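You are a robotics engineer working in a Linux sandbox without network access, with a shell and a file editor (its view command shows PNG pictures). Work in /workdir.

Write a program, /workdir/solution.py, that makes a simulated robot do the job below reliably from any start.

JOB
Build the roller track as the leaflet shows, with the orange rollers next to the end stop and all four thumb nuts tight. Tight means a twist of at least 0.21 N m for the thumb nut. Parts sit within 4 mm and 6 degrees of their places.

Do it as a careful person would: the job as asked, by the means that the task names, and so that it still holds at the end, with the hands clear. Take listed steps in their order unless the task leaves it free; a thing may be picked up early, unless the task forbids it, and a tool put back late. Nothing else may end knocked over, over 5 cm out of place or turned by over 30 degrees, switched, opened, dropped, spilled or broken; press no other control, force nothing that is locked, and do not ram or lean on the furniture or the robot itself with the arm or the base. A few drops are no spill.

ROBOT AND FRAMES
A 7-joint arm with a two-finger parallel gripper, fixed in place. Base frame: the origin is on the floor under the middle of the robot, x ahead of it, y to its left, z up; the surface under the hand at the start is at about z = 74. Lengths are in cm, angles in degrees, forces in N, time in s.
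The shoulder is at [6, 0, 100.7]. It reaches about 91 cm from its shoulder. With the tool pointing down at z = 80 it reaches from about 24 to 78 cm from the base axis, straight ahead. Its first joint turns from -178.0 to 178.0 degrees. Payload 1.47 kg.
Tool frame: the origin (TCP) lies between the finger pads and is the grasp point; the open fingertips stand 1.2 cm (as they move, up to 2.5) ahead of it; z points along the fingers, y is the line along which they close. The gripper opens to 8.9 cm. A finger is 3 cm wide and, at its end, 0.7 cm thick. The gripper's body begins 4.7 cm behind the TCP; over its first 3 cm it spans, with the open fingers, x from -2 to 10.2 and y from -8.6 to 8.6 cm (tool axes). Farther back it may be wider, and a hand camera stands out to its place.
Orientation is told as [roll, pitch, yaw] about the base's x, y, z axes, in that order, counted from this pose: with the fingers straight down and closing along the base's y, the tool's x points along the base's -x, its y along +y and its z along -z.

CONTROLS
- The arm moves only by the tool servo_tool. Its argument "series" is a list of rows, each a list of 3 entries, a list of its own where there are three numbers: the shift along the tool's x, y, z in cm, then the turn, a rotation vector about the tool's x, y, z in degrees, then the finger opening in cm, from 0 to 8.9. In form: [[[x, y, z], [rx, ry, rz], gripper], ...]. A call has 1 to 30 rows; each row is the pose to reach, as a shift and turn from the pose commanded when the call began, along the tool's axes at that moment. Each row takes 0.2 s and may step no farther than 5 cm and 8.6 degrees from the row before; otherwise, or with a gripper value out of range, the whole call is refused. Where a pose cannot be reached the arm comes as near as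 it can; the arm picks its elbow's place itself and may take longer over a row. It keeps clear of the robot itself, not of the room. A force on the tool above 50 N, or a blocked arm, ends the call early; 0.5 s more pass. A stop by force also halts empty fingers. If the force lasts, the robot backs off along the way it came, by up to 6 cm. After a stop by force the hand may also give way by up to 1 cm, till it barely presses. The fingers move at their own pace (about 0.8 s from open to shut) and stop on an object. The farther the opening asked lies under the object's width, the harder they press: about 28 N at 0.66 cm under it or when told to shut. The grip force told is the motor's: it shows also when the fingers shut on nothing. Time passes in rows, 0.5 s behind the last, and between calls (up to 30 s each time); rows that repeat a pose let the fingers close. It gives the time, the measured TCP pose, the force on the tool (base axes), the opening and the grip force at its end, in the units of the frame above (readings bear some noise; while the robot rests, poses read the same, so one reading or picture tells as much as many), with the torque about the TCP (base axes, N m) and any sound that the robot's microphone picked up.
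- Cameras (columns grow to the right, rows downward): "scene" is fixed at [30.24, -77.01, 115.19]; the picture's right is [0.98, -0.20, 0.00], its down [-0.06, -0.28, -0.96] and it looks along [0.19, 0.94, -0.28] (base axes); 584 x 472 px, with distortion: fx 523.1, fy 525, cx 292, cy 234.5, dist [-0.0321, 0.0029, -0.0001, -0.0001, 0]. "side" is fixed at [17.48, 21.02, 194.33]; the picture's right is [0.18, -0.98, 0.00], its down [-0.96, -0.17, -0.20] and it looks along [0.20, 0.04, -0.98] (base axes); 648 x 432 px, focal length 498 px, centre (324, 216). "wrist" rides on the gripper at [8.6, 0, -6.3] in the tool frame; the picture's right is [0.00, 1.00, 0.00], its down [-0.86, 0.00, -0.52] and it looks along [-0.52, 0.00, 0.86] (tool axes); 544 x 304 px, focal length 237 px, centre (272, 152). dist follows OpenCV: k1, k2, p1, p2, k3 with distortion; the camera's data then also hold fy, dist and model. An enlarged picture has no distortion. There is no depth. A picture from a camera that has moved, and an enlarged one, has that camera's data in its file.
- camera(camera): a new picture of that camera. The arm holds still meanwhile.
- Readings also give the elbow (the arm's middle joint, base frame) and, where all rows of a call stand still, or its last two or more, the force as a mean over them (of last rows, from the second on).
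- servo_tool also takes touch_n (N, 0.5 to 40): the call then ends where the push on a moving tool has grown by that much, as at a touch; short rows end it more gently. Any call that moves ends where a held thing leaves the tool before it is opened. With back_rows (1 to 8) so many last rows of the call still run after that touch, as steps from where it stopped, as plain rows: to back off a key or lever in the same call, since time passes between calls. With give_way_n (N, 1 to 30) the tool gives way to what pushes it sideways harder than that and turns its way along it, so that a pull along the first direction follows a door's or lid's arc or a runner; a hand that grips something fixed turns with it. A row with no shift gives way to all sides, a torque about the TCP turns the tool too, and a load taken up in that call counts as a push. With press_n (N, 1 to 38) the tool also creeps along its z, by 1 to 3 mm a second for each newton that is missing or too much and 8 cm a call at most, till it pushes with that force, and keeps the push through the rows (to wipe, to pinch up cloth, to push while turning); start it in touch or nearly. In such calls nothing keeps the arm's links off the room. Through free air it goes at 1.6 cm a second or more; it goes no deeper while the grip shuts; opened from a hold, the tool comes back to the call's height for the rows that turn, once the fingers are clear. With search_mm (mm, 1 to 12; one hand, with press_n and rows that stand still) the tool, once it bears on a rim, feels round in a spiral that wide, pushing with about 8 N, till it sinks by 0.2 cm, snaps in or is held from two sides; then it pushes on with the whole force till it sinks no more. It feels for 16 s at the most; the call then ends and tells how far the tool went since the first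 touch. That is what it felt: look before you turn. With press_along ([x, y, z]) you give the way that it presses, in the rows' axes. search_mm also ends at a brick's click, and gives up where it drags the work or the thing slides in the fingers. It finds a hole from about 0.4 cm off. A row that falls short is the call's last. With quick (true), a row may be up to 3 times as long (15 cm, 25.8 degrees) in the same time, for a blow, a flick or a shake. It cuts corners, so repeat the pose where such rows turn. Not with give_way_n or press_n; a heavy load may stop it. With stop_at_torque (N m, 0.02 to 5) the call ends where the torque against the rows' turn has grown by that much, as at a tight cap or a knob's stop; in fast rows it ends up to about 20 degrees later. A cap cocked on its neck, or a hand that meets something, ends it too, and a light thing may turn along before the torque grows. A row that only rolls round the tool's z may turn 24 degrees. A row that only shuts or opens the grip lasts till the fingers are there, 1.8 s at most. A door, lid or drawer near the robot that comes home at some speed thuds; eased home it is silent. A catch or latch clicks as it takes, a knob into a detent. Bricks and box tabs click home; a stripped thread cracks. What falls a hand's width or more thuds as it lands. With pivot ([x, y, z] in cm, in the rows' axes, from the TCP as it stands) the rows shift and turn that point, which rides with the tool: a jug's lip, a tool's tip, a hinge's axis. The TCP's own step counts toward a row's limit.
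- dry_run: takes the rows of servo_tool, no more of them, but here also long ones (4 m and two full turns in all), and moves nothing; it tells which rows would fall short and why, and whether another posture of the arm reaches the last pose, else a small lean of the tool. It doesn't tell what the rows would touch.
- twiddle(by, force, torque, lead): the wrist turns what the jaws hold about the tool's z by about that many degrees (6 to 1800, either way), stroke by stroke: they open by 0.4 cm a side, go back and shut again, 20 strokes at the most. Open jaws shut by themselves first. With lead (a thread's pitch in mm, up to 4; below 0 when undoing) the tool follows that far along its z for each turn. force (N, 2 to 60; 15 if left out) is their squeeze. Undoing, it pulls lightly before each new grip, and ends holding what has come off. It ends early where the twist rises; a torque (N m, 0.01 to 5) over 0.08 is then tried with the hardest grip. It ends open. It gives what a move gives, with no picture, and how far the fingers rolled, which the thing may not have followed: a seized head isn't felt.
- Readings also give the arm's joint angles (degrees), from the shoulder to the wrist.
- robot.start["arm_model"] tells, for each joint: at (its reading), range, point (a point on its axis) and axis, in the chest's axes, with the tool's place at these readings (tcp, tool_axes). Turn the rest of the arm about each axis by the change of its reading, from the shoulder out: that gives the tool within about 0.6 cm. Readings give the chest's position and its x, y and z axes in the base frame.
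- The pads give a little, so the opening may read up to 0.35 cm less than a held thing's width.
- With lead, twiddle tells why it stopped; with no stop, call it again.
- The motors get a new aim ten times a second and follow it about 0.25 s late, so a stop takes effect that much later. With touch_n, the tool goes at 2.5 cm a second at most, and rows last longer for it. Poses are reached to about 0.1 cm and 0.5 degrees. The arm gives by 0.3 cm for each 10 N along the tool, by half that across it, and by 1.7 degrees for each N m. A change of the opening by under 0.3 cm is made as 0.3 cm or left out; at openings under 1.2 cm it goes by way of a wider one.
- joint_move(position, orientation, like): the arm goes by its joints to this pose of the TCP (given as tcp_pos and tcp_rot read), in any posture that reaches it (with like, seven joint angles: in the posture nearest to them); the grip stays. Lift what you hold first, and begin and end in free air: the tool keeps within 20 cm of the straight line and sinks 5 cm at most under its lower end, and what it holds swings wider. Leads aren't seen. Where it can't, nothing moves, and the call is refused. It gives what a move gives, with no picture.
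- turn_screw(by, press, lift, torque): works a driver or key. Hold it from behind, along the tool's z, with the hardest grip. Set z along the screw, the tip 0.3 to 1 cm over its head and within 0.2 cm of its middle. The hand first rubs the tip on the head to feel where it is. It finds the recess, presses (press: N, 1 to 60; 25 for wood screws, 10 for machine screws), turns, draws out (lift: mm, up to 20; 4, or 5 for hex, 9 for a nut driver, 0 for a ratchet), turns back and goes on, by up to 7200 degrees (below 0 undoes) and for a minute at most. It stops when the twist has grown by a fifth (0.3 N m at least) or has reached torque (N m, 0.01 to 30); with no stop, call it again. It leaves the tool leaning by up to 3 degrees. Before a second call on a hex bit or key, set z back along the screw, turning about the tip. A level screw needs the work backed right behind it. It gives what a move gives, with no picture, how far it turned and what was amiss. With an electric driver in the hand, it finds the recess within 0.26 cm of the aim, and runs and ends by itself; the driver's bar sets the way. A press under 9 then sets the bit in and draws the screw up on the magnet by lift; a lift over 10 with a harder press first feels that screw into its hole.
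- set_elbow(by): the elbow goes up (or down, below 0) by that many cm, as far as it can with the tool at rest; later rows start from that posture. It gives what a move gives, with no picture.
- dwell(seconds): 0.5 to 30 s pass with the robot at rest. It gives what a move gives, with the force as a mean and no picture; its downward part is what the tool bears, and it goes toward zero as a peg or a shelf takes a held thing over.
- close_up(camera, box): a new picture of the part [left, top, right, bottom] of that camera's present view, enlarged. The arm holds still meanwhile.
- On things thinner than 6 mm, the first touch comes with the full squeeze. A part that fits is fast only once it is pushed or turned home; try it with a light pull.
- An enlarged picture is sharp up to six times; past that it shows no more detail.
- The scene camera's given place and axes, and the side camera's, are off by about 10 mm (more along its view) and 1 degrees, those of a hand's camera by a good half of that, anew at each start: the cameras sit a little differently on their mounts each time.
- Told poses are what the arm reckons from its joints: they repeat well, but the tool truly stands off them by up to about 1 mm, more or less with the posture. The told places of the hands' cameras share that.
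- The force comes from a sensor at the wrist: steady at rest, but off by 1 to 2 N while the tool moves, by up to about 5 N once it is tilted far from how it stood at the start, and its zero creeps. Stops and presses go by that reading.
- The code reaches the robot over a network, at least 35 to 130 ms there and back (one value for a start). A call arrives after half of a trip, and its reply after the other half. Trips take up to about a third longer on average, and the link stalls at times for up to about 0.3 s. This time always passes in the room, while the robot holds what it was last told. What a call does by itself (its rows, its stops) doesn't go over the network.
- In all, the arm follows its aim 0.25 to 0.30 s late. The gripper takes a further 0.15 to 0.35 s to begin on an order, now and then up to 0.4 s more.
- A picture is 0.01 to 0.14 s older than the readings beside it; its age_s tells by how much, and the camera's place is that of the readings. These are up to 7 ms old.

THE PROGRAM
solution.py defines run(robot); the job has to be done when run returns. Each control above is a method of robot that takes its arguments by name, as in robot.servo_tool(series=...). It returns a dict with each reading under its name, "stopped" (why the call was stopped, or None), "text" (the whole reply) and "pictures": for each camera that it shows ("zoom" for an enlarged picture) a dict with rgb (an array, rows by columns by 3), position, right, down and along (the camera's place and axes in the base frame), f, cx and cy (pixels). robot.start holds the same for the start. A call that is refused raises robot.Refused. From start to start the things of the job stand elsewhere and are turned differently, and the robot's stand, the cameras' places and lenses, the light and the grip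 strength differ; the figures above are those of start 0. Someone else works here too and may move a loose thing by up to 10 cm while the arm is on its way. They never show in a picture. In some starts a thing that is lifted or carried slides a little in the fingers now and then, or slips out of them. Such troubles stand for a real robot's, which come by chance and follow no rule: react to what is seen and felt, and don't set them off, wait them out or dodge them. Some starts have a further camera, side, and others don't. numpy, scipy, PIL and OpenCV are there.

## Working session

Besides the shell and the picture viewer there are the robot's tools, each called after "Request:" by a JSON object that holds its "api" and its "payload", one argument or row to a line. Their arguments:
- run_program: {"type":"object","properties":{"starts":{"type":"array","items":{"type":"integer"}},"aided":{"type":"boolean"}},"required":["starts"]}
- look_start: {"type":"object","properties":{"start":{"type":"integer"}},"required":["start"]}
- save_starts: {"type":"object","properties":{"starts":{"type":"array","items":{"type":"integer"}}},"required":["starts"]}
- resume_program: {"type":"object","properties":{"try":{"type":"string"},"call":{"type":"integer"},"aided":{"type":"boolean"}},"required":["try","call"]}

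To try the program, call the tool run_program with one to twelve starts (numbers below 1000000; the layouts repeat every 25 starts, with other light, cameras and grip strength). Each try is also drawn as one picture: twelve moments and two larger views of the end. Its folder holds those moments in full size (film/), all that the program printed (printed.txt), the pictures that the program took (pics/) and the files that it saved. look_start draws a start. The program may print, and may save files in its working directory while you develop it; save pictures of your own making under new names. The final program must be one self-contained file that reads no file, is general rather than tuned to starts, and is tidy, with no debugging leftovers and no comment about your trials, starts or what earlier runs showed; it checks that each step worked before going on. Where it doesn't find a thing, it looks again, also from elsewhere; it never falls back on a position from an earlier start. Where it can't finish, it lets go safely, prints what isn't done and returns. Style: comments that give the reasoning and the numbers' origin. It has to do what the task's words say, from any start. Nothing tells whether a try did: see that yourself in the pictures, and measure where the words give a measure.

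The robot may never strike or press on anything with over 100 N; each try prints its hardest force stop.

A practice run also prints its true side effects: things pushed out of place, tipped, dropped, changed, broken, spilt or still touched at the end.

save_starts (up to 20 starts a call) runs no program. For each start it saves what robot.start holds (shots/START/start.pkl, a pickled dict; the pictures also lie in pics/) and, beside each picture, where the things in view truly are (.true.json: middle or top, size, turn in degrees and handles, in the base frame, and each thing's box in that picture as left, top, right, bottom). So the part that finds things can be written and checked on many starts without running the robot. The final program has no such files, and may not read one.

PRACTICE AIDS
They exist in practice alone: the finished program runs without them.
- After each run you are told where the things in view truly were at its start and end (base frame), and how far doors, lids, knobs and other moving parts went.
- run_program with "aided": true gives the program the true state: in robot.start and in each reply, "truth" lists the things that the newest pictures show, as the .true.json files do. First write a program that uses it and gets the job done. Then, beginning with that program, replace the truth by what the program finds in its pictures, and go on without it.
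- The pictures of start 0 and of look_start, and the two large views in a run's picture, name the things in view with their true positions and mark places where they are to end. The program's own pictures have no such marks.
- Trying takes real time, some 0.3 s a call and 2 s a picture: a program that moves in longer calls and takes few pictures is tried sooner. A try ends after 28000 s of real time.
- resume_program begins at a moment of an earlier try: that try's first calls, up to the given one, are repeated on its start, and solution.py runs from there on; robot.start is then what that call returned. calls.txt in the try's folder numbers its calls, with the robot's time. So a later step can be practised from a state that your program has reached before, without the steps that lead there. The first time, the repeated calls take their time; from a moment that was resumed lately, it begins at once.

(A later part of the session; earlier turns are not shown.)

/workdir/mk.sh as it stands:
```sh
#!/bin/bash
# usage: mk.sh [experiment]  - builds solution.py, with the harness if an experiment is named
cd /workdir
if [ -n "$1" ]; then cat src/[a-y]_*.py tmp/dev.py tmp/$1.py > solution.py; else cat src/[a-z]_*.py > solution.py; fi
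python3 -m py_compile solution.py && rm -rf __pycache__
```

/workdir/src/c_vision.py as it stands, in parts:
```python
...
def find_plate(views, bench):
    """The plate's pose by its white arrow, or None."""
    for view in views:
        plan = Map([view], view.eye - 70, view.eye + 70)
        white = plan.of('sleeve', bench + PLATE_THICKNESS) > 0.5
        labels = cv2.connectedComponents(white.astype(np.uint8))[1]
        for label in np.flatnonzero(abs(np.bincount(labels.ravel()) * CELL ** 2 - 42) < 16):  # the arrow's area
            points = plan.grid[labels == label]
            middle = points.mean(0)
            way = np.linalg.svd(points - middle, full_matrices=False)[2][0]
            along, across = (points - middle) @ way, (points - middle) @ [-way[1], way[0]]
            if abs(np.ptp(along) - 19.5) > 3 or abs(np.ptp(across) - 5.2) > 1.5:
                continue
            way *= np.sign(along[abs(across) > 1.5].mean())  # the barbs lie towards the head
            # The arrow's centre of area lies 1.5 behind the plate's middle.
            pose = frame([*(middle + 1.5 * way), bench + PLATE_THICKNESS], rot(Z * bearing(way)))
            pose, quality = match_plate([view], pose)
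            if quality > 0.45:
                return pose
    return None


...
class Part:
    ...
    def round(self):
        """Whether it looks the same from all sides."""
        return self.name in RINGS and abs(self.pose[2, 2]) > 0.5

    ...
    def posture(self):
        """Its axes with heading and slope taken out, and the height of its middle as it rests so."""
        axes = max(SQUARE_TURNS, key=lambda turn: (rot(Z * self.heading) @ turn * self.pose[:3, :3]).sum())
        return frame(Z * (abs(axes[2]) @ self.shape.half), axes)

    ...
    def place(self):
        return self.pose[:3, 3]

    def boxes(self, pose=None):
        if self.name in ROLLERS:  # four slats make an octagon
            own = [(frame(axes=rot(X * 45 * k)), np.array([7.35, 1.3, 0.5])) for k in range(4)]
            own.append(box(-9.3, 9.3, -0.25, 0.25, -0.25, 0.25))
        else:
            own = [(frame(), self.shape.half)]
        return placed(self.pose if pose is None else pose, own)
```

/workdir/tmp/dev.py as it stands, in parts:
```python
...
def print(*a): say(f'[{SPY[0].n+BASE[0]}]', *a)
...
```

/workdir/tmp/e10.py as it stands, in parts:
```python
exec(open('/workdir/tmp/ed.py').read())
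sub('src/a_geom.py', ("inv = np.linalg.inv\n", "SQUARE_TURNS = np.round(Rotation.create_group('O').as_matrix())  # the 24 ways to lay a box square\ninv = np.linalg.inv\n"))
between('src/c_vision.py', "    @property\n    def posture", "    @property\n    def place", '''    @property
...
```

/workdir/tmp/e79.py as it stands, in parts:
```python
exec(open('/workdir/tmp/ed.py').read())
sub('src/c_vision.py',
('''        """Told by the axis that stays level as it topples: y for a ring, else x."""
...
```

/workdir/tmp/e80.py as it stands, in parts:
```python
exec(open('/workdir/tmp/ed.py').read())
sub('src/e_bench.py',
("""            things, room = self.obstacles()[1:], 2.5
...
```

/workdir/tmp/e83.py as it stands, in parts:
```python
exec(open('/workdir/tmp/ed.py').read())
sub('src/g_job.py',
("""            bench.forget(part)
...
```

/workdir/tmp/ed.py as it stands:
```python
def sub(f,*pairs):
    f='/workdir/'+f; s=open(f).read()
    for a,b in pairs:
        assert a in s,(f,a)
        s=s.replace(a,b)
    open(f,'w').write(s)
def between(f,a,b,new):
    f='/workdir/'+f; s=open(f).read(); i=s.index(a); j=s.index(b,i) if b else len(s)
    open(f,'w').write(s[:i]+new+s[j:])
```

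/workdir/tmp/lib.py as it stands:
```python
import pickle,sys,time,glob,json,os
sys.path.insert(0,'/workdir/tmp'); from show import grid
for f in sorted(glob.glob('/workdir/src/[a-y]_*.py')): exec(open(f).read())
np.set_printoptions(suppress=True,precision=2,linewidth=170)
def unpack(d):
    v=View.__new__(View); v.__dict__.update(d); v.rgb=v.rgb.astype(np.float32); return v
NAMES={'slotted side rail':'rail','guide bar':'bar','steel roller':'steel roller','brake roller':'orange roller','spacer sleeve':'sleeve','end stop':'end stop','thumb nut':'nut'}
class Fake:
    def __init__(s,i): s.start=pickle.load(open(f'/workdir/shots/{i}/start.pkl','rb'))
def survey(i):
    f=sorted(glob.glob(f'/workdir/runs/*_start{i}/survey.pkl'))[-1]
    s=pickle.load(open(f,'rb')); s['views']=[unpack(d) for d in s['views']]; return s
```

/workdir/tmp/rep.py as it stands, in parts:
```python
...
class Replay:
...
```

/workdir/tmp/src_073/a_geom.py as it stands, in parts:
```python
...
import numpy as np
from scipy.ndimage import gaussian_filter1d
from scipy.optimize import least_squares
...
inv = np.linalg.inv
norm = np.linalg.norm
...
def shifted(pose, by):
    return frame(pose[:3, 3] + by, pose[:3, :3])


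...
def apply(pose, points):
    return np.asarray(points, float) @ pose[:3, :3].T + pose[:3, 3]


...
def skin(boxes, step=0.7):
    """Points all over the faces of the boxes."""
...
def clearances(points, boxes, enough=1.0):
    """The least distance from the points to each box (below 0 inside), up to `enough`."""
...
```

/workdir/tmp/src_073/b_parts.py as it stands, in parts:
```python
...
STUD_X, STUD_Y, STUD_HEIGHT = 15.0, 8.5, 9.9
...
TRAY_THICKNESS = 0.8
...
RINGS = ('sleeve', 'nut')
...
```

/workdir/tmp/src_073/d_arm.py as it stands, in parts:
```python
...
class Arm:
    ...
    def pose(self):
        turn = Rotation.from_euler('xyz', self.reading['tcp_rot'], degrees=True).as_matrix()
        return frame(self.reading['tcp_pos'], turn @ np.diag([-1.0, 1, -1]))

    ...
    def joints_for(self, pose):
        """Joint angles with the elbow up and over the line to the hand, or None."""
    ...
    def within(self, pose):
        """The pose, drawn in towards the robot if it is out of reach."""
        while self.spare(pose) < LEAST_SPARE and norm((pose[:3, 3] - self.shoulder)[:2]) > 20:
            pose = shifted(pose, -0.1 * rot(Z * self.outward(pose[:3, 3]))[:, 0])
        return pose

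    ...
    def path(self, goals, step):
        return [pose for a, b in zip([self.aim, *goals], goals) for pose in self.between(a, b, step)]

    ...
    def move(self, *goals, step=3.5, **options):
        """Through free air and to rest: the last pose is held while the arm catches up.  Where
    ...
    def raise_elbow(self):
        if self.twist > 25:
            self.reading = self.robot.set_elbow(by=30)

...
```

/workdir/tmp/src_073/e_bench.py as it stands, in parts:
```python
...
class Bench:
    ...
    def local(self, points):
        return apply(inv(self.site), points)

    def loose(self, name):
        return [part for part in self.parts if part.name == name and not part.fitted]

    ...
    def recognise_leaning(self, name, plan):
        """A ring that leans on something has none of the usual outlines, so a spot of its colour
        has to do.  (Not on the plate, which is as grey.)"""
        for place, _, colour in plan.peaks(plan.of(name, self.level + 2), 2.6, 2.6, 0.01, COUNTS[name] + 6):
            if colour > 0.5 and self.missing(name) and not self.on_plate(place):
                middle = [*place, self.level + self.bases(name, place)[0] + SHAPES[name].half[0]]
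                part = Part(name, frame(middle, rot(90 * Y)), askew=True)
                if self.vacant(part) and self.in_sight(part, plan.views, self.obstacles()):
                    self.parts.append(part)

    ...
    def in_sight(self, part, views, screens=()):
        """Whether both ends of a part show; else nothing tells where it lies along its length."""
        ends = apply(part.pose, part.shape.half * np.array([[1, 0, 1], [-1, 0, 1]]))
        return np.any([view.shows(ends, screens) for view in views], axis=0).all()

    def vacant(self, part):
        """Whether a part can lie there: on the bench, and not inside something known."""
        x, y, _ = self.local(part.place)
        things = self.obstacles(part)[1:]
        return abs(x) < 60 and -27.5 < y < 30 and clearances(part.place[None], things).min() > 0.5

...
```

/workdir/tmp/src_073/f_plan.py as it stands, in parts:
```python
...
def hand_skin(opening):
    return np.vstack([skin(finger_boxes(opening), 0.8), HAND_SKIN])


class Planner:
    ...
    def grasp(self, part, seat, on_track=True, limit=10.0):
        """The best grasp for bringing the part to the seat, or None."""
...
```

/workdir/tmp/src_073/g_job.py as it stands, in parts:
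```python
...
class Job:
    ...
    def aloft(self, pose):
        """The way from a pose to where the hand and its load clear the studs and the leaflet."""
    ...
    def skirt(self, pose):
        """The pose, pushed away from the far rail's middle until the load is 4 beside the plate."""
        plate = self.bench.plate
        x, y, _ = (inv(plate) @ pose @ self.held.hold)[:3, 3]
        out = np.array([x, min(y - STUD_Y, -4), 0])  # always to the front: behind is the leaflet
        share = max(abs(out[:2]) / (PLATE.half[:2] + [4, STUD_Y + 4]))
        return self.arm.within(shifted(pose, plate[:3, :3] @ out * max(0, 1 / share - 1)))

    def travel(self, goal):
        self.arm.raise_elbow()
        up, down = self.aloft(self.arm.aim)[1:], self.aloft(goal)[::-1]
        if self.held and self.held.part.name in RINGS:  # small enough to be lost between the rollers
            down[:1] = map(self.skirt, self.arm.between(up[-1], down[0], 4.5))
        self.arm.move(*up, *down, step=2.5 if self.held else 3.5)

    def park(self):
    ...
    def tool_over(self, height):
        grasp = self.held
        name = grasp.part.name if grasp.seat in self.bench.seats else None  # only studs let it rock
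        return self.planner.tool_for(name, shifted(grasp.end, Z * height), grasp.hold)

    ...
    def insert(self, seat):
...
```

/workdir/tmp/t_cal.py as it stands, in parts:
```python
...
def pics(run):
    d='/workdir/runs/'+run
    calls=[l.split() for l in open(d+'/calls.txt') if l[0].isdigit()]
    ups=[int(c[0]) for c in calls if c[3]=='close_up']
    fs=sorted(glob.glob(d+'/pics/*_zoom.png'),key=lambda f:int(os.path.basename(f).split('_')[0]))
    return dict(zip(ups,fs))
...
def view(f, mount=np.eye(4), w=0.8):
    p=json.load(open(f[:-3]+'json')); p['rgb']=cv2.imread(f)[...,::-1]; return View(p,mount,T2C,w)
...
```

```bash
cd /workdir; cat > tmp/t_fp.py <<'E'
__name__='x'
exec(open('/workdir/tmp/t_cal.py').read())
_m=match_plate
def match_plate(v,p):
    r=_m(v,p); Q.append((round(r[1],2),r[0][:2,3].round().tolist())); return r[0],0
for d in sorted(glob.glob('/workdir/runs/0[67]*'))[-60:]:
    run=d.split('/')[-1]
    try:
        P=pics(run)
        if min(P)>6: continue
        Q=[]; find_plate([view(P[min(P)])],74.0); print(run,Q)
    except Exception as e: pass
E
python3 tmp/t_fp.py; cp runs/073_start16/pics/005_zoom.png tmp/g.png
```

```text
060_start207 [(np.float64(0.45), [73.0, 41.0])]
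061_start225 [(np.float64(0.94), [51.0, 31.0])]
061_start226 [(np.float64(0.93), [68.0, -5.0])]
061_start227 [(np.float64(0.96), [69.0, -9.0])]
061_start228 [(np.float64(0.94), [74.0, 6.0])]
061_start229 [(np.float64(0.97), [68.0, -14.0])]
061_start230 [(np.float64(0.94), [63.0, -9.0])]
061_start231 [(np.float64(0.96), [69.0, 1.0]), (np.float64(0.41), [91.0, 7.0])]
061_start232 [(np.float64(0.95), [52.0, 31.0])]
061_start233 [(np.float64(0.96), [63.0, 1.0])]
061_start234 [(np.float64(0.95), [63.0, -10.0])]
061_start235 [(np.float64(0.96), [58.0, 5.0])]
061_start236 [(np.float64(0.92), [58.0, -15.0])]
062_start201 []
063_start12 [(np.float64(0.96), [59.0, 1.0])]
063_start13 [(np.float64(0.94), [63.0, -4.0])]
063_start14 [(np.float64(0.96), [63.0, 1.0])]
063_start15 [(np.float64(0.93), [58.0, 6.0])]
064_start225 []
065_start225 []
066_start225 []
067_start250 [(np.float64(0.94), [51.0, 31.0])]
067_start251 [(np.float64(0.94), [69.0, -3.0])]
067_start252 [(np.float64(0.95), [68.0, -10.0])]
067_start253 [(np.float64(0.98), [74.0, 5.0])]
067_start254 [(np.float64(0.97), [68.0, -14.0])]
067_start255 [(np.float64(0.94), [63.0, -8.0])]
067_start256 [(np.float64(0.96), [68.0, 0.0])]
067_start257 []
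067_start258 [(np.float64(0.96), [64.0, 2.0])]
067_start259 [(np.float64(0.94), [63.0, -9.0])]
067_start260 [(np.float64(0.92), [58.0, 7.0])]
067_start261 [(np.float64(0.95), [59.0, -14.0])]
068_start275 [(np.float64(0.94), [50.0, 32.0])]
068_start278 [(np.float64(0.97), [73.0, 6.0])]
068_start284 [(np.float64(0.92), [64.0, -9.0])]
068_start286 [(np.float64(0.98), [58.0, -14.0])]
069_start286 []
070_start275 []
071_start286 []
072_start303 [(np.float64(0.94), [73.0, 6.0])]
072_start304 [(np.float64(0.96), [68.0, -14.0])]
072_start305 [(np.float64(0.94), [63.0, -9.0])]
072_start307 []
072_start309 [(np.float64(0.94), [63.0, -9.0])]
072_start311 [(np.float64(0.98), [58.0, -14.0])]
072_start313 [(np.float64(0.93), [63.0, -4.0])]
072_start314 [(np.float64(0.95), [64.0, 1.0])]
073_start16 [(np.float64(0.48), [93.0, -11.0]), (np.float64(0.97), [74.0, -9.0])]
073_start17 [(np.float64(0.94), [63.0, 1.0])]
073_start18 [(np.float64(0.97), [63.0, 7.0])]
073_start19 [(np.float64(0.96), [68.0, -4.0])]
073_start20 [(np.float64(0.95), [63.0, -14.0])]
```

View /workdir/tmp/g.png

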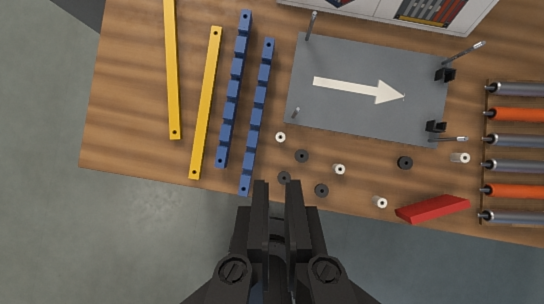

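```bash
cd /workdir; python3 - <<'E'
import sys; sys.path.insert(0,'/workdir/tmp')
from ed import sub
sub('src/c_vision.py', ("""            pose, quality = match_plate([view], pose)
            if quality > 0.45:
""", """            pose, quality = match_plate([view], pose)
            if quality > 0.7:  # the bare plate shows nearly all its edges; the leaflet's print can mimic half
"""))
sub('src/e_bench.py', ("""        \"\"\"A ring that leans on something has none of the usual outlines, so a spot of its colour
        has to do.  (Not on the plate, which is as grey.)\"\"\"
""", """        \"\"\"A ring that leans on something has none of the usual outlines, so a spot of its colour
        right beside some other thing has to do.  (Not on the plate, which is as grey.)\"\"\"
"""), ("""                if self.vacant(part) and self.in_sight(part, plan.views, self.obstacles()):
""", """                beside = clearances(part.place[None], self.obstacles()[1:], 3.0).min() < 3
                if beside and self.vacant(part) and self.in_sight(part, plan.views, self.obstacles()):
"""))
sub('src/g_job.py', ("""    def travel(self, goal):
        self.arm.raise_elbow()
        up, down = self.aloft(self.arm.aim)[1:], self.aloft(goal)[::-1]
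        if self.held and self.held.part.name in RINGS:  # small enough to be lost between the rollers
            down[:1] = map(self.skirt, self.arm.between(up[-1], down[0], 4.5))
        self.arm.move(*up, *down, step=2.5 if self.held else 3.5)
""", """    def skim(self, way):
        \"\"\"The way, brought down as far as keeps the hand and its load 1 clear of all things.  Loose
        ones may have been moved, so it stays over the tallest of them wherever it goes.\"\"\"
        arm, bench, part = self.arm, self.bench, self.held.part
        points = np.vstack([hand_skin(self.held.width), skin(part.boxes(self.held.hold))])
        tops = [2 * other.posture[2, 3] for other in bench.parts if other is not part and not other.fitted]
        floor, obstacles = bench.level + max(tops, default=TRAY_THICKNESS) + 0.8, bench.obstacles(part)[1:]

        def room_below(pose):
            drops = np.linspace(0, max(0, apply(pose, points)[:, 2].min() - floor), 12)
            return max(itertools.takewhile(
                lambda drop: clearances(apply(pose, points) - Z * drop, obstacles).min() >= 1, drops), default=0)

        # With poses 2.5 apart no stud passes between them; each is as high as its neighbours need.
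        way = way[:1] + [pose for a, b in zip(way, way[1:]) for pose in arm.between(a, b, 2.5)]
        heights = maximum_filter1d([pose[2, 3] - room_below(pose) for pose in way], 3)
        return [shifted(pose, Z * min(0, height - pose[2, 3])) for pose, height in zip(way, heights)]

    def travel(self, goal):
        \"\"\"Up, across and down.  A ring that slips could be lost between the rollers, or bounce and
        roll off the bench, so it is carried round the track and low.\"\"\"
        self.arm.raise_elbow()
        up, down = self.aloft(self.arm.aim), self.aloft(goal)[::-1]
        way = up[1:] + down
        if self.held and self.held.part.name in RINGS:
            way = self.skim([*up[2:], *map(self.skirt, self.arm.between(up[-1], down[0], 4.5)), down[1]]) + [goal]
        self.arm.move(*way, step=2.5 if self.held else 3.5)
"""))
sub('src/a_geom.py', ("import gaussian_filter1d", "import gaussian_filter1d, maximum_filter1d"))
E
cat > tmp/t_skim.py <<'E'
exec(open('/workdir/tmp/rep.py').read())
for run in sys.argv[1:]:
  r = Replay(run)
  for name, n in r.states:
    if name not in RINGS: continue
    job = r.job(n); b = job.bench; a = job.arm
    seat = next(s for s in b.seats if s.part is None)
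    if seat.name != name or not b.loose(name): continue
    part = min(b.loose(name), key=lambda p: norm(p.place - seat.pose[:3,3]))
    g = job.planner.grasp(part, seat)
    if g is None: continue
    job.held = g; a.aim = g.start @ inv(g.hold); a.raise_elbow = lambda: None
    out = []; a.move = lambda *w, step: out.extend(a.path([a.within(p) for p in a.path(w, step)[:-1]] + [w[-1]], 1.05 * step))
    t = time.time(); job.travel(job.tool_over(seat.rise + 0.7)[0]); t = time.time() - t
    pts = np.vstack([hand_skin(g.width), skin(part.boxes(g.hold))]); ob = b.obstacles(part)[1:]
    dense = [p for x, y in zip(out, out[1:]) for p in a.between(x, y, 0.6)]
    room = min(clearances(apply(p, pts), ob).min() for p in dense)
    L = np.array([b.local((p @ g.hold)[:3,3]) for p in out]); L[:,2] += 0.8 - part.posture[2,3]
    print(run, name, len(out), f'cpu{t:.1f} room{room:.2f} spare{min(map(a.spare,out)):.1f}..{max(map(a.spare,out)):.1f}', 'reach', all(a.joints_for(p) is not None for p in out[::3]), L[0,:2], '->', L[-1,:2], 'h', ' '.join(f'{z:.0f}' for z in L[:,2]))
E
python3 tmp/t_skim.py 072_start303 072_start307 072_start311 072_start314
```

```text
072_start303 sleeve 21 cpu0.2 room0.70 spare4.8..20.7 reach True [-17.72 -13.63] -> [-15.    8.5] h 2 4 4 4 4 4 4 4 5 5 5 4 4 4 6 8 10 11 11 11 11
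072_start303 sleeve 24 cpu0.2 room0.70 spare1.4..11.6 reach True [20.48 -5.09] -> [15.   8.5] h 2 4 4 4 4 4 4 4 4 4 4 4 4 4 4 5 7 7 8 10 11 11 11 11
072_start303 sleeve 26 cpu0.2 room0.70 spare8.3..30.1 reach True [  9.05 -25.41] -> [-15.   -8.5] h 2 4 4 4 4 4 4 4 4 4 4 4 4 4 4 4 4 4 5 7 8 10 11 11 11 11
072_start303 sleeve 14 cpu0.1 room0.70 spare11.2..16.5 reach True [ 21.55 -11.8 ] -> [15.  -8.5] h 2 3 3 3 3 2 4 6 8 10 11 11 11 11
072_start303 nut 28 cpu0.3 room0.70 spare1.2..21.3 reach True [-10.38 -15.4 ] -> [-15.    8.5] h 2 2 2 2 2 2 2 2 2 4 5 6 6 6 6 5 4 3 2 4 6 8 10 11 11 11 11 11
072_start303 nut 30 cpu0.3 room0.70 spare1.2..28.3 reach True [  1.41 -20.08] -> [15.   8.5] h 2 2 2 3 4 4 4 4 3 2 2 5 7 9 9 9 7 6 6 6 6 6 7 9 10 11 11 11 11 11
072_start303 nut 24 cpu0.2 room0.70 spare8.5..21.0 reach True [-17.13 -21.71] -> [-15.   -8.5] h 2 2 2 2 2 2 2 4 6 6 6 6 6 6 6 6 6 8 10 11 11 11 11 11
072_start303 nut 34 cpu0.2 room0.70 spare11.4..29.1 reach True [ -6.85 -26.16] -> [15.  -8.5] h 2 2 2 2 2 2 2 2 2 2 2 2 2 2 3 3 4 5 6 6 6 6 6 7 7 7 7 8 10 11 11 11 11 11
072_start307 sleeve 24 cpu0.1 room0.70 spare8.0..35.0 reach True [-13.57 -17.19] -> [-15.    8.5] h 2 4 4 4 4 4 4 4 4 5 5 5 5 4 4 4 4 6 8 10 11 11 11 11
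072_start307 sleeve 23 cpu0.1 room0.70 spare3.6..12.6 reach True [21.05 -2.99] -> [15.   8.5] h 2 4 4 4 4 4 4 4 4 4 4 4 4 4 4 6 7 8 10 11 11 11 11
072_start307 sleeve 20 cpu0.2 room0.70 spare24.3..31.8 reach True [ -0.69 -14.67] -> [-15.   -8.5] h 2 4 4 4 4 4 4 4 4 4 4 4 4 6 8 10 11 11 11 11
072_start307 sleeve 16 cpu0.1 room0.70 spare18.6..30.1 reach True [  7.88 -16.01] -> [15.  -8.5] h 2 2 2 2 2 2 2 2 4 6 8 10 11 11 11 11
072_start307 nut 34 cpu0.2 room0.70 spare8.2..30.8 reach True [-18.49 -13.42] -> [-15.    8.5] h 2 2 2 2 3 5 6 6 6 6 6 6 6 6 4 3 2 2 2 2 2 2 2 2 2 4 6 7 9 11 11 11 11 11
072_start307 nut 30 cpu0.2 room0.70 spare3.8..36.8 reach True [  4.74 -21.81] -> [15.   8.5] h 2 2 2 3 3 5 6 6 6 6 6 6 6 6 4 2 2 2 2 2 2 4 6 7 9 11 11 11 11 11
072_start307 nut 29 cpu0.4 room0.70 spare35.0..44.1 reach True [ -7.41 -14.61] -> [-15.   -8.5] h 2 2 2 2 2 2 2 2 2 2 2 2 2 2 2 2 2 2 2 2 2 2 5 7 9 11 11 11 11
072_start307 nut 31 cpu0.3 room0.70 spare18.8..40.5 reach True [ -5.64 -22.68] -> [15.  -8.5] h 2 2 2 2 2 2 2 2 2 2 2 3 4 5 5 6 6 6 6 6 7 7 7 7 8 10 11 11 11 11 11
072_start311 sleeve 31 cpu0.3 room0.70 spare9.9..37.5 reach True [  0.64 -20.88] -> [-15.    8.5] h 2 4 4 4 4 4 4 4 4 4 4 4 4 4 5 6 6 6 5 4 4 4 4 4 6 8 10 11 11 11 11
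072_start311 sleeve 23 cpu0.2 room0.70 spare3.6..9.7 reach True [20.67  1.76] -> [15.   8.5] h 2 4 4 4 4 4 4 4 4 4 4 4 4 4 4 6 7 8 10 11 11 11 11
072_start311 sleeve 24 cpu0.2 room0.70 spare26.3..36.0 reach True [  5.9  -22.14] -> [-15.   -8.5] h 2 4 4 4 4 4 4 4 4 4 4 4 4 4 4 4 4 6 8 10 11 11 11 11
072_start311 sleeve 21 cpu0.2 room0.70 spare18.0..25.2 reach True [ 24.12 -24.8 ] -> [15.  -8.5] h 2 2 2 2 2 2 2 2 4 4 4 4 4 5 6 8 10 11 11 11 11
072_start311 nut 26 cpu0.3 room0.70 spare19.6..40.3 reach True [-11.85 -15.7 ] -> [-15.    8.5] h 2 2 2 2 2 2 2 2 2 3 4 5 5 5 4 3 2 4 6 8 10 11 11 11 11 11
072_start311 nut 28 cpu0.3 room0.70 spare3.8..30.3 reach True [  6.9  -15.94] -> [15.   8.5] h 2 3 5 6 6 6 6 6 6 6 6 4 2 2 2 2 2 2 2 4 6 7 9 11 11 11 11 11
072_start311 nut 65 cpu0.8 room0.70 spare26.5..34.7 reach True [ -5.64 -15.72] -> [-15.   -8.5] h 2 4 4 4 5 5 5 5 5 5 5 6 6 6 6 6 6 6 6 6 6 6 6 6 6 6 6 6 6 5 5 4 4 2 2 2 2 2 2 3 3 4 5 6 6 6 6 6 6 6 6 6 6 6 6 6 5 5 7 10 11 11 11 11 11
072_start311 nut 38 cpu0.5 room0.70 spare19.5..33.4 reach True [  0.8  -14.97] -> [15.  -8.5] h 2 2 2 2 2 2 2 2 2 2 2 2 2 2 2 3 4 4 5 5 6 6 6 6 6 7 7 7 7 7 7 8 10 11 11 11 11 11
072_start314 sleeve 30 cpu0.2 room0.70 spare3.3..31.2 reach True [  0.61 -16.27] -> [-15.    8.5] h 2 4 4 4 4 4 4 4 4 4 4 5 7 7 7 6 6 5 4 4 4 4 5 7 8 10 11 11 11 11
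072_start314 sleeve 23 cpu0.2 room0.70 spare3.7..12.0 reach True [20.6   0.88] -> [15.   8.5] h 2 4 4 4 4 4 4 4 4 4 4 4 4 4 4 6 7 8 10 11 11 11 11
072_start314 sleeve 19 cpu0.2 room0.70 spare19.1..37.2 reach True [ -7.7  -23.49] -> [-15.   -8.5] h 2 4 4 4 4 4 4 4 4 4 4 5 7 8 10 11 11 11 11
072_start314 sleeve 14 cpu0.1 room0.70 spare19.8..31.4 reach True [ 14.58 -18.81] -> [15.  -8.5] h 2 2 2 2 2 2 4 6 8 10 11 11 11 11
072_start314 nut 28 cpu0.3 room0.70 spare3.4..28.0 reach True [-15.14 -16.17] -> [-15.    8.5] h 2 3 4 6 6 6 6 6 6 6 6 5 4 3 2 2 2 2 2 4 6 7 9 11 11 11 11 11
072_start314 nut 32 cpu0.3 room0.70 spare3.9..37.8 reach True [  8.16 -23.63] -> [15.   8.5] h 2 2 2 3 3 3 3 4 6 6 6 6 6 6 6 6 5 4 3 2 2 2 2 4 6 7 9 11 11 11 11 11
072_start314 nut 25 cpu0.2 room0.70 spare19.3..35.4 reach True [-17.29 -25.47] -> [-15.   -8.5] h 2 2 2 2 2 2 2 2 2 4 5 6 6 6 6 6 6 6 8 10 11 11 11 11 11
072_start314 nut 30 cpu0.4 room0.70 spare20.0..37.8 reach True [ -2.66 -23.04] -> [15.  -8.5] h 2 2 2 2 2 2 2 2 2 2 3 3 4 5 6 6 6 6 6 7 7 7 7 8 10 11 11 11 11 11
```

```bash
cd /workdir; python3 - <<'E'
import sys; sys.path.insert(0,'/workdir/tmp')
from ed import sub
sub('src/g_job.py', ("""        \"\"\"The pose, pushed away from the far rail's middle until the load is 4 beside the plate.\"\"\"""",
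"""        \"\"\"The pose, pushed away from the far rail's middle until the load is half a hand (6) beside the plate.\"\"\""""),
("[4, STUD_Y + 4]", "[6, STUD_Y + 6]"))
E
python3 tmp/t_skim.py 072_start303 072_start307 072_start311 067_start250 067_start260| cut -c1-210; cat tmp/x2.py
```

```text
072_start303 sleeve 23 cpu0.2 room0.70 spare4.8..20.7 reach True [-17.72 -13.63] -> [-15.    8.5] h 2 4 4 4 4 4 4 4 4 4 4 4 4 4 4 4 6 8 10 11 11 11 11
072_start303 sleeve 25 cpu0.2 room0.70 spare1.4..12.2 reach True [20.48 -5.09] -> [15.   8.5] h 2 4 4 4 4 4 4 4 4 4 4 4 4 4 4 4 5 6 7 8 10 11 11 11 11
072_start303 sleeve 27 cpu0.2 room0.70 spare8.3..30.1 reach True [  9.05 -25.41] -> [-15.   -8.5] h 2 4 4 4 4 4 4 4 4 4 4 4 4 4 4 4 4 4 4 4 6 8 10 11 11 11 11
072_start303 sleeve 17 cpu0.1 room0.70 spare11.2..18.5 reach True [ 21.55 -11.8 ] -> [15.  -8.5] h 2 3 3 3 2 2 2 3 4 6 8 10 11 11 11 11 11
072_start303 nut 25 cpu0.3 room0.70 spare1.2..21.7 reach True [-10.38 -15.4 ] -> [-15.    8.5] h 2 2 2 2 2 2 2 2 2 2 3 4 4 4 4 2 2 5 7 9 10 11 11 11 11
072_start303 nut 28 cpu0.3 room0.70 spare1.2..28.3 reach True [  1.41 -20.08] -> [15.   8.5] h 2 2 2 2 2 2 2 2 2 2 2 2 2 2 3 3 3 3 3 4 6 7 8 10 11 11 11 11
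072_start303 nut 27 cpu0.3 room0.70 spare8.5..21.0 reach True [-17.13 -21.71] -> [-15.   -8.5] h 2 2 2 2 2 2 2 4 5 6 6 6 5 4 4 4 2 2 4 6 8 9 11 11 11 11 11
072_start303 nut 38 cpu0.4 room0.70 spare11.4..29.1 reach True [ -6.85 -26.16] -> [15.  -8.5] h 2 2 2 2 2 2 2 2 2 2 2 2 2 2 3 3 3 4 4 4 4 4 4 6 6 6 5 3 2 4 6 8 10 11 11 11 11 11
072_start307 sleeve 23 cpu0.3 room0.70 spare8.0..35.0 reach True [-13.57 -17.19] -> [-15.    8.5] h 2 4 4 4 4 4 4 4 4 4 4 4 4 4 4 4 4 7 9 11 11 11 11
072_start307 sleeve 25 cpu0.2 room0.70 spare3.6..12.6 reach True [21.05 -2.99] -> [15.   8.5] h 2 4 4 4 4 4 4 4 4 4 4 4 4 4 4 4 5 7 8 9 10 11 11 11 11
072_start307 sleeve 21 cpu0.2 room0.70 spare24.3..33.7 reach True [ -0.69 -14.67] -> [-15.   -8.5] h 2 4 4 4 4 4 4 4 4 4 4 4 4 4 4 7 9 11 11 11 11
072_start307 sleeve 19 cpu0.2 room0.70 spare18.6..30.1 reach True [  7.88 -16.01] -> [15.  -8.5] h 2 2 3 3 3 3 2 2 2 3 4 6 8 10 11 11 11 11 11
072_start307 nut 34 cpu0.4 room0.70 spare8.2..32.2 reach True [-18.49 -13.42] -> [-15.    8.5] h 2 2 2 2 2 2 2 2 3 4 4 4 3 2 2 2 2 2 2 2 2 2 2 2 2 4 6 7 9 11 11 11 11 11
072_start307 nut 31 cpu0.4 room0.70 spare3.8..36.8 reach True [  4.74 -21.81] -> [15.   8.5] h 2 2 2 3 3 4 4 4 4 4 5 5 5 4 2 2 2 2 2 2 2 2 4 6 7 9 11 11 11 11 11
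072_start307 nut 32 cpu0.4 room0.70 spare35.0..45.9 reach True [ -7.41 -14.61] -> [-15.   -8.5] h 2 2 2 2 2 2 2 2 2 2 2 2 2 2 2 2 2 2 2 2 2 2 2 4 6 8 10 11 11 11 11 11
072_start307 nut 34 cpu0.4 room0.70 spare18.8..40.5 reach True [ -5.64 -22.68] -> [15.  -8.5] h 2 2 2 2 2 2 2 2 2 2 2 3 3 4 4 4 4 4 4 6 6 6 5 3 2 4 6 8 10 11 11 11 11 11
072_start311 sleeve 31 cpu0.3 room0.70 spare9.9..37.5 reach True [  0.64 -20.88] -> [-15.    8.5] h 2 4 4 4 4 4 4 4 4 4 4 4 4 4 4 4 4 4 4 4 4 4 4 4 4 7 9 11 11 11 11
072_start311 sleeve 25 cpu0.2 room0.70 spare3.6..9.3 reach True [20.67  1.76] -> [15.   8.5] h 2 4 4 4 4 4 4 4 4 4 4 4 4 4 4 4 5 7 8 9 10 11 11 11 11
072_start311 sleeve 26 cpu0.2 room0.70 spare26.3..36.0 reach True [  5.9  -22.14] -> [-15.   -8.5] h 2 4 4 4 4 4 4 4 4 4 4 4 4 4 4 4 4 4 6 7 9 10 11 11 11 11
072_start311 sleeve 24 cpu0.2 room0.70 spare18.0..25.2 reach True [ 24.12 -24.8 ] -> [15.  -8.5] h 2 2 2 2 2 2 2 2 2 2 2 2 2 2 3 4 6 8 10 11 11 11 11 11
072_start311 nut 23 cpu0.2 room0.70 spare19.6..40.9 reach True [-11.85 -15.7 ] -> [-15.    8.5] h 2 2 2 2 2 2 2 2 2 2 2 2 2 2 2 2 5 7 9 11 11 11 11
072_start311 nut 29 cpu0.2 room0.70 spare3.8..30.3 reach True [  6.9  -15.94] -> [15.   8.5] h 2 3 4 4 4 5 5 5 4 3 2 2 2 2 2 2 2 2 2 2 4 6 7 9 11 11 11 11 11
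072_start311 nut 68 cpu0.6 room0.70 spare26.5..35.8 reach True [ -5.64 -15.72] -> [-15.   -8.5] h 2 4 4 4 4 4 4 4 4 4 4 4 4 4 4 4 4 4 4 4 4 4 4 4 4 3 2 2 2 2 2 2 2 3 3 3 3 3 3 3 3 3 2 2 2 2 2 4 4 4 4 4 4 4 4 3 
072_start311 nut 40 cpu0.3 room0.70 spare19.5..34.2 reach True [  0.8  -14.97] -> [15.  -8.5] h 2 2 2 2 2 2 2 2 2 2 2 2 2 2 2 2 2 2 2 2 2 3 3 4 5 5 5 5 4 4 3 2 5 7 9 11 11 11 11 11
067_start250 sleeve 26 cpu0.3 room0.70 spare8.0..33.7 reach True [ -7.45 -15.75] -> [-15.    8.5] h 2 4 4 4 4 4 4 4 4 4 4 4 4 4 4 4 4 4 4 4 7 9 11 11 11 11
067_start250 sleeve 23 cpu0.2 room0.70 spare3.6..23.6 reach True [ 20.13 -15.77] -> [15.   8.5] h 2 4 4 4 4 4 4 4 4 4 4 4 4 4 5 7 8 9 10 11 11 11 11
067_start250 sleeve 19 cpu0.2 room0.70 spare24.3..33.7 reach True [ -7.45 -15.75] -> [-15.   -8.5] h 2 4 4 4 4 4 4 4 4 4 4 6 7 9 10 11 11 11 11
067_start250 sleeve 20 cpu0.1 room0.70 spare18.6..23.6 reach True [ 20.13 -15.77] -> [15.  -8.5] h 2 2 2 2 2 2 2 2 2 2 3 4 6 8 10 11 11 11 11 11
067_start250 nut 24 cpu0.2 room0.70 spare6.0..30.4 reach True [-15.53 -14.63] -> [-15.    8.5] h 2 3 3 3 2 2 3 4 4 4 4 3 2 2 2 2 4 6 9 11 11 11 11 11
067_start250 nut 30 cpu0.3 room0.70 spare3.8..34.7 reach True [  6.24 -20.26] -> [15.   8.5] h 2 3 3 4 4 4 4 5 6 6 6 5 4 3 2 2 2 2 2 2 2 4 6 7 9 11 11 11 11 11
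067_start250 nut 15 cpu0.1 room0.70 spare22.3..30.7 reach True [-15.53 -14.63] -> [-15.   -8.5] h 2 3 3 3 2 2 4 5 6 9 11 11 11 11 11
067_start250 nut 15 cpu0.1 room0.70 spare22.3..30.7 reach True [-15.53 -14.63] -> [-15.   -8.5] h 2 3 3 3 2 2 4 5 6 9 11 11 11 11 11
067_start260 sleeve 29 cpu0.3 room0.70 spare6.5..36.4 reach True [ -3.42 -17.86] -> [-15.    8.5] h 2 4 4 4 4 4 4 4 4 4 4 4 4 4 4 4 4 4 4 4 4 6 7 9 10 11 11 11 11
067_start260 sleeve 25 cpu0.1 room0.70 spare9.3..23.1 reach True [21.53 -5.68] -> [15.   8.5] h 2 4 4 4 4 4 4 4 4 4 4 4 4 4 4 4 5 7 8 9 10 11 11 11 11
067_start260 sleeve 25 cpu0.2 room0.70 spare9.3..23.1 reach True [21.53 -5.68] -> [15.   8.5] h 2 4 4 4 4 4 4 4 4 4 4 4 4 4 4 4 5 7 8 9 10 11 11 11 11
067_start260 sleeve 25 cpu0.1 room0.70 spare9.3..23.1 reach True [21.53 -5.68] -> [15.   8.5] h 2 4 4 4 4 4 4 4 4 4 4 4 4 4 4 4 5 7 8 9 10 11 11 11 11
067_start260 sleeve 21 cpu0.1 room0.70 spare21.8..36.4 reach True [ -3.42 -17.86] -> [-15.   -8.5] h 2 4 4 4 4 4 4 4 4 4 4 4 5 6 8 9 10 11 11 11 11
067_start260 sleeve 24 cpu0.1 room0.70 spare23.0..32.6 reach True [21.53 -5.68] -> [15.  -8.5] h 2 2 2 2 2 2 2 2 2 2 2 2 2 2 3 4 6 8 10 11 11 11 11 11
067_start260 nut 27 cpu0.2 room0.70 spare8.2..33.7 reach True [ -8.31 -15.08] -> [-15.    8.5] h 2 2 2 2 2 2 2 2 2 2 2 2 3 4 4 4 3 2 2 2 5 7 9 11 11 11 11
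067_start260 nut 25 cpu0.2 room0.70 spare19.6..42.5 reach True [  6.86 -14.18] -> [15.   8.5] h 2 2 2 2 2 2 2 2 2 2 2 2 2 2 2 2 4 5 6 8 10 11 11 11 11
067_start260 nut 25 cpu0.3 room0.70 spare19.6..42.5 reach True [  6.78 -14.31] -> [15.   8.5] h 2 2 2 2 2 2 2 2 2 2 2 2 2 2 2 2 4 5 6 8 10 11 11 11 11
067_start260 nut 40 cpu0.6 room0.70 spare22.9..34.4 reach True [ -8.31 -15.08] -> [-15.   -8.5] h 2 2 2 2 2 2 2 2 2 2 2 2 2 2 2 2 2 2 2 2 2 3 4 4 4 4 4 4 4 4 2 3 5 7 9 11 11 11 11 11
067_start260 nut 47 cpu0.6 room0.70 spare25.7..35.6 reach True [-21.52 -22.8 ] -> [15.  -8.5] h 2 2 2 2 2 2 3 4 4 4 4 4 4 3 2 2 2 2 2 2 2 2 2 2 3 4 4 4 4 4 4 4 6 6 6 5 3 2 4 6 8 10 11 11 11 11 11
def _skip(s, seat, *a): seat.twist = 0.3
Job.run_down = _skip; Job.pull_tight = _skip
def inject(job, names, seed, lo=0.2, hi=0.97):
    rng = np.random.default_rng(seed); done = set(); hover = job.hover; arm = job.arm
    def dropping(seat):
        if seat.name not in names or id(seat) in done: return hover(seat)
        done.add(id(seat)); goals = []
        arm.move = lambda *g, **k: goals.extend(g)
        job.travel(job.tool_over(seat.rise + 0.7)[0]); del arm.move
        poses = arm.path(goals, 2.5); n = len(poses)
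        k = int(rng.uniform(lo, hi) * len(poses)); share = k / len(poses)
        if k > 24: arm.follow(poses[:k - 24]); poses, k = poses[k - 24:], 24
        poses = (poses + [poses[-1]] * 5)[:k + 4]; rows = []
        for j, pose in enumerate(poses):
            c = inv(arm.aim) @ pose; rows.append([c[:3, 3].tolist(), rotvec(c[:3, :3]).tolist(), 0.0 if j < k - 2 else job.held.width + 0.7])
        arm.reading = arm.robot.servo_tool(series=rows); arm.aim = arm.pose; arm.opening = job.held.width + 0.7
        arm.reading = arm.robot.dwell(seconds=1)
        WHERE[:] = [(poses[k] @ job.held.hold)[:3, 3]]
        say('DROP', seat.name, f'{k}/{n}', job.bench.local(WHERE[0])[:2])
        raise Trouble('dropped')
    job.hover = dropping
WHERE = []
_survey = Job.survey
def survey(s):
    if WHERE:
        p = WHERE.pop(); s.arm.opening = 0.8
        s.bench.recognise(s.look(np.r_[p[:2], s.bench.level], 40))
    if s.bench.missing() or s.bench.leaflet is None or not QUICK[0]: _survey(s)
    QUICK[0] = True
    say('  NOW', [(p.name, s.bench.local(p.place).round(1).tolist(), round(p.pose[2, 2]), p.askew) for p in s.bench.parts if p.name in RINGS and not p.fitted and p not in SEEN and SEEN]); SEEN[:] = s.bench.parts
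QUICK = [False]; SEEN = []
Job.survey = survey
wrapm(Planner, 'fetch', lambda s, g, part: say('  FETCH', part.name, s.bench.local(part.place), g and s.bench.local(g.end[:3, 3]), f'cpu{CPU[0]:.1f}'))
def seed_of(robot): return int(robot.start['pictures']['wrist']['rgb'].astype(int).sum())
def run(robot):
    job = fresh(robot); inject(job, RINGS, seed_of(robot)); guarded(job.run)
```

```bash
cd /workdir; ./mk.sh x9; cat tmp/x9.py
```

```text
def _skip(s, seat, *a): seat.twist = 0.3
Job.run_down = _skip; Job.pull_tight = _skip
def run(robot):
    guarded(fresh(robot).run)
```

Request:
{"api": "run_program", "payload": {
  "starts": [309,311,18,14],
  "aided": true
}}

```text
start 309: the program ran to its end; ended at 946 s after 483 calls; force stops 0; side effects: none; picture: runs/074_start309/film.png
truly, at the start (base frame, cm): slotted side rail middle [60.7, 12.1, 75.8], turned 1.0 degrees; guide bar middle [65.2, 43.5, 74.8], turned 13.0 degrees; slotted side rail middle [62.7, 19.6, 75.8], turned 0.0 degrees; guide bar middle [54.8, 32.6, 74.8], turned -179.0 degrees; steel roller middle [47.3, -43.0, 76.2], turned 0.0 degrees; steel roller middle [58.0, -42.5, 76.2], turned 0.0 degrees; steel roller middle [63.4, -42.2, 76.2], turned 0.0 degrees; steel roller middle [74.2, -41.7, 76.2], turned 0.0 degrees; brake roller middle [52.6, -42.8, 76.2], turned 0.0 degrees; brake roller middle [68.8, -41.9, 76.2], turned 0.0 degrees; spacer sleeve middle [46.1, -10.7, 75.5], turned -143.0 degrees; spacer sleeve middle [74.1, 26.4, 75.5], turned -170.0 degrees; spacer sleeve middle [58.1, -29.8, 75.5], turned 133.0 degrees; spacer sleeve middle [40.7, -6.0, 75.5], turned -50.0 degrees; end stop middle [43.8, -21.1, 77.1], turned -174.0 degrees; thumb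 nut middle [40.7, 13.2, 74.8], turned 167.0 degrees
truly, at the end (base frame, cm): slotted side rail middle [72.1, -9.1, 76.6], turned -90.0 degrees; guide bar middle [55.1, -9.1, 82.2], turned -90.0 degrees; slotted side rail middle [55.1, -9.1, 76.6], turned -90.0 degrees; guide bar middle [72.0, -9.1, 82.2], turned 90.0 degrees; steel roller middle [63.5, 2.5, 77.5], turned -90.0 degrees; steel roller middle [63.5, -2.2, 77.5], turned -90.0 degrees; steel roller middle [63.5, -6.8, 77.5], turned -90.0 degrees; steel roller middle [63.7, -11.3, 77.5], turned -90.0 degrees; brake roller middle [63.5, -16.0, 77.5], turned -90.0 degrees; brake roller middle [63.6, -20.6, 77.5], turned -90.0 degrees; spacer sleeve middle [54.9, -24.0, 79.9], turned -127.0 degrees; spacer sleeve middle [72.0, 6.0, 79.9], turned 173.0 degrees; spacer sleeve middle [72.0, -24.0, 79.9], turned 179.0 degrees; spacer sleeve middle [55.0, 5.9, 79.9], turned -35.0 degrees; end stop middle [63.5, -24.0, 77.9], turned -90.0 degrees; thumb nut middle [55.0, -24.0, 84.5], turned 66.0 degrees
[483] The track is built; its nuts bear 0.30, 0.30, 0.30, 0.30 N m.

start 311: the program ran to its end; ended at 1122 s after 561 calls; force stops 0; side effects: none; picture: runs/074_start311/film.png
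truly, at the start (base frame, cm): slotted side rail middle [55.1, 8.0, 75.8], turned -3.0 degrees; guide bar middle [51.8, 20.1, 74.8], turned 0.0 degrees; slotted side rail middle [59.5, 14.6, 75.8], turned 6.0 degrees; guide bar middle [61.8, 29.8, 74.8], turned 173.0 degrees; steel roller middle [45.3, -45.3, 76.2], turned 0.0 degrees; steel roller middle [55.6, -48.6, 76.2], turned 0.0 degrees; steel roller middle [60.7, -50.3, 76.2], turned 0.0 degrees; steel roller middle [71.0, -53.6, 76.2], turned 0.0 degrees; brake roller middle [50.5, -47.0, 76.2], turned 0.0 degrees; brake roller middle [65.9, -52.0, 76.2], turned 0.0 degrees; spacer sleeve middle [36.4, -19.9, 75.5], turned 122.0 degrees; spacer sleeve middle [37.6, -14.7, 75.5], turned -85.0 degrees; spacer sleeve middle [60.3, -34.7, 75.5], turned 44.0 degrees; spacer sleeve middle [33.7, -38.1, 75.5], turned 56.0 degrees; end stop middle [37.3, -31.9, 77.1], turned -86.0 degrees; thumb nut middle [42.8, -2.2, 74.8], turned 21.0 degrees
truly, at the end (base frame, cm): slotted side rail middle [67.0, -14.0, 76.6], turned -90.0 degrees; guide bar middle [67.0, -13.9, 82.2], turned -90.0 degrees; slotted side rail middle [49.9, -14.0, 76.6], turned -90.0 degrees; guide bar middle [49.9, -14.0, 82.2], turned 90.0 degrees; steel roller middle [58.4, -2.5, 77.5], turned -90.0 degrees; steel roller middle [58.4, -7.1, 77.5], turned -90.0 degrees; steel roller middle [58.3, -11.7, 77.5], turned -90.0 degrees; steel roller middle [58.4, -16.3, 77.5], turned -90.0 degrees; brake roller middle [58.5, -20.9, 77.5], turned -90.0 degrees; brake roller middle [58.3, -25.6, 77.5], turned -90.0 degrees; spacer sleeve middle [50.0, 1.0, 79.9], turned 155.0 degrees; spacer sleeve middle [67.0, 1.0, 79.9], turned -56.0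 degrees; spacer sleeve middle [67.0, -29.0, 79.9], turned 89.0 degrees; spacer sleeve middle [50.0, -29.0, 79.9], turned 100.0 degrees; end stop middle [58.5, -29.0, 77.9], turned -90.0 degrees; thumb nut middle [66.9, 1.0, 84.5], turned 50.0 degrees
[455] Trouble: stopped in row 15: the held thing left the tool; the commanded pose is now the measured one
[561] The track is built; its nuts bear 0.30, 0.30, 0.30, 0.30 N m.

start 18: the program ran to its end; ended at 1023 s after 515 calls; force stops 0; side effects: none; picture: runs/074_start18/film.png
truly, at the start (base frame, cm): slotted side rail middle [59.0, 28.4, 75.8], turned 0.0 degrees; guide bar middle [63.1, 40.8, 74.8], turned -180.0 degrees; slotted side rail middle [59.8, 34.2, 75.8], turned 7.0 degrees; guide bar middle [60.3, 51.1, 74.8], turned -17.0 degrees; steel roller middle [51.2, -33.7, 76.2], turned 0.0 degrees; steel roller middle [61.4, -30.2, 76.2], turned 0.0 degrees; steel roller middle [66.6, -28.5, 76.2], turned 0.0 degrees; steel roller middle [76.8, -25.0, 76.2], turned 0.0 degrees; brake roller middle [56.3, -32.0, 76.2], turned 0.0 degrees; brake roller middle [71.7, -26.7, 76.2], turned 0.0 degrees; spacer sleeve middle [50.4, 5.4, 75.5], turned -173.0 degrees; spacer sleeve middle [38.6, 36.8, 75.5], turned -17.0 degrees; spacer sleeve middle [46.8, 12.4, 75.5], turned -139.0 degrees; spacer sleeve middle [42.3, -12.7, 75.5], turned 150.0 degrees; end stop middle [46.4, -7.4, 77.1], turned -2.0 degrees; thumb nut middle [38.4, 24.4, 74.8], turned -57.0 degrees
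truly, at the end (base frame, cm): slotted side rail middle [72.0, 6.0, 76.6], turned 90.0 degrees; guide bar middle [72.0, 6.0, 82.2], turned -90.0 degrees; slotted side rail middle [55.0, 6.0, 76.6], turned 90.0 degrees; guide bar middle [55.1, 6.0, 82.2], turned 90.0 degrees; steel roller middle [63.6, 17.6, 77.5], turned -90.0 degrees; steel roller middle [63.5, 12.9, 77.5], turned -90.0 degrees; steel roller middle [63.5, 8.3, 77.5], turned -90.0 degrees; steel roller middle [63.7, 3.7, 77.5], turned 90.0 degrees; brake roller middle [63.5, -0.9, 77.5], turned -90.0 degrees; brake roller middle [63.5, -5.5, 77.5], turned -90.0 degrees; spacer sleeve middle [72.0, -9.0, 79.9], turned 172.0 degrees; spacer sleeve middle [55.1, 21.0, 79.9], turned -42.0 degrees; spacer sleeve middle [72.0, 21.0, 79.9], turned -140.0 degrees; spacer sleeve middle [55.0, -9.0, 79.9], turned 149.0 degrees; end stop middle [63.5, -9.0, 77.9], turned 90.0 degrees; thumb nut middle [55.0, 21.0, 84.5], turned 13.0 degrees
[397] Trouble: stopped in row 7: the held thing left the tool; the commanded pose is now the measured one
[515] The track is built; its nuts bear 0.30, 0.30, 0.30, 0.30 N m.

start 14: the program ran to its end; ended at 899 s after 465 calls; force stops 0; side effects: none; picture: runs/074_start14/film.png
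truly, at the start (base frame, cm): slotted side rail middle [57.5, 23.5, 75.8], turned 0.0 degrees; guide bar middle [57.6, 34.1, 74.8], turned 0.0 degrees; slotted side rail middle [67.4, 30.0, 75.8], turned 0.0 degrees; guide bar middle [54.6, 45.7, 74.8], turned -157.0 degrees; steel roller middle [46.8, -32.1, 76.2], turned 0.0 degrees; steel roller middle [57.6, -32.0, 76.2], turned 0.0 degrees; steel roller middle [63.0, -32.0, 76.2], turned 0.0 degrees; steel roller middle [73.8, -31.9, 76.2], turned 0.0 degrees; brake roller middle [52.2, -32.0, 76.2], turned 0.0 degrees; brake roller middle [68.4, -31.9, 76.2], turned 0.0 degrees; spacer sleeve middle [47.2, 0.4, 75.5], turned -20.0 degrees; spacer sleeve middle [40.0, 8.8, 75.5], turned -11.0 degrees; spacer sleeve middle [64.4, -19.6, 75.5], turned -132.0 degrees; spacer sleeve middle [44.7, -13.5, 75.5], turned 1.0 degrees; end stop middle [49.4, -10.1, 77.1], turned -13.0 degrees; thumb nut middle [47.3, 16.2, 74.8], turned -142.0 degrees
truly, at the end (base frame, cm): slotted side rail middle [72.0, 1.0, 76.6], turned 90.0 degrees; guide bar middle [72.0, 0.9, 82.2], turned 90.0 degrees; slotted side rail middle [55.0, 1.0, 76.6], turned 90.0 degrees; guide bar middle [55.0, 1.0, 82.2], turned -90.0 degrees; steel roller middle [63.6, 12.5, 77.5], turned -90.0 degrees; steel roller middle [63.5, 7.9, 77.5], turned -90.0 degrees; steel roller middle [63.6, 3.3, 77.5], turned -90.0 degrees; steel roller middle [63.6, -1.3, 77.5], turned -90.0 degrees; brake roller middle [63.5, -5.8, 77.5], turned -90.0 degrees; brake roller middle [63.4, -10.5, 77.5], turned -90.0 degrees; spacer sleeve middle [72.0, 16.0, 79.9], turned -6.0 degrees; spacer sleeve middle [55.0, 16.0, 79.9], turned 4.0 degrees; spacer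 sleeve middle [72.0, -14.0, 79.9], turned -85.0 degrees; spacer sleeve middle [55.0, -14.0, 79.9], turned 15.0 degrees; end stop middle [63.5, -14.0, 77.9], turned -90.0 degrees; thumb nut middle [72.0, 16.0, 84.5], turned -82.0 degrees
[465] The track is built; its nuts bear 0.30, 0.30, 0.30, 0.30 N m.
```

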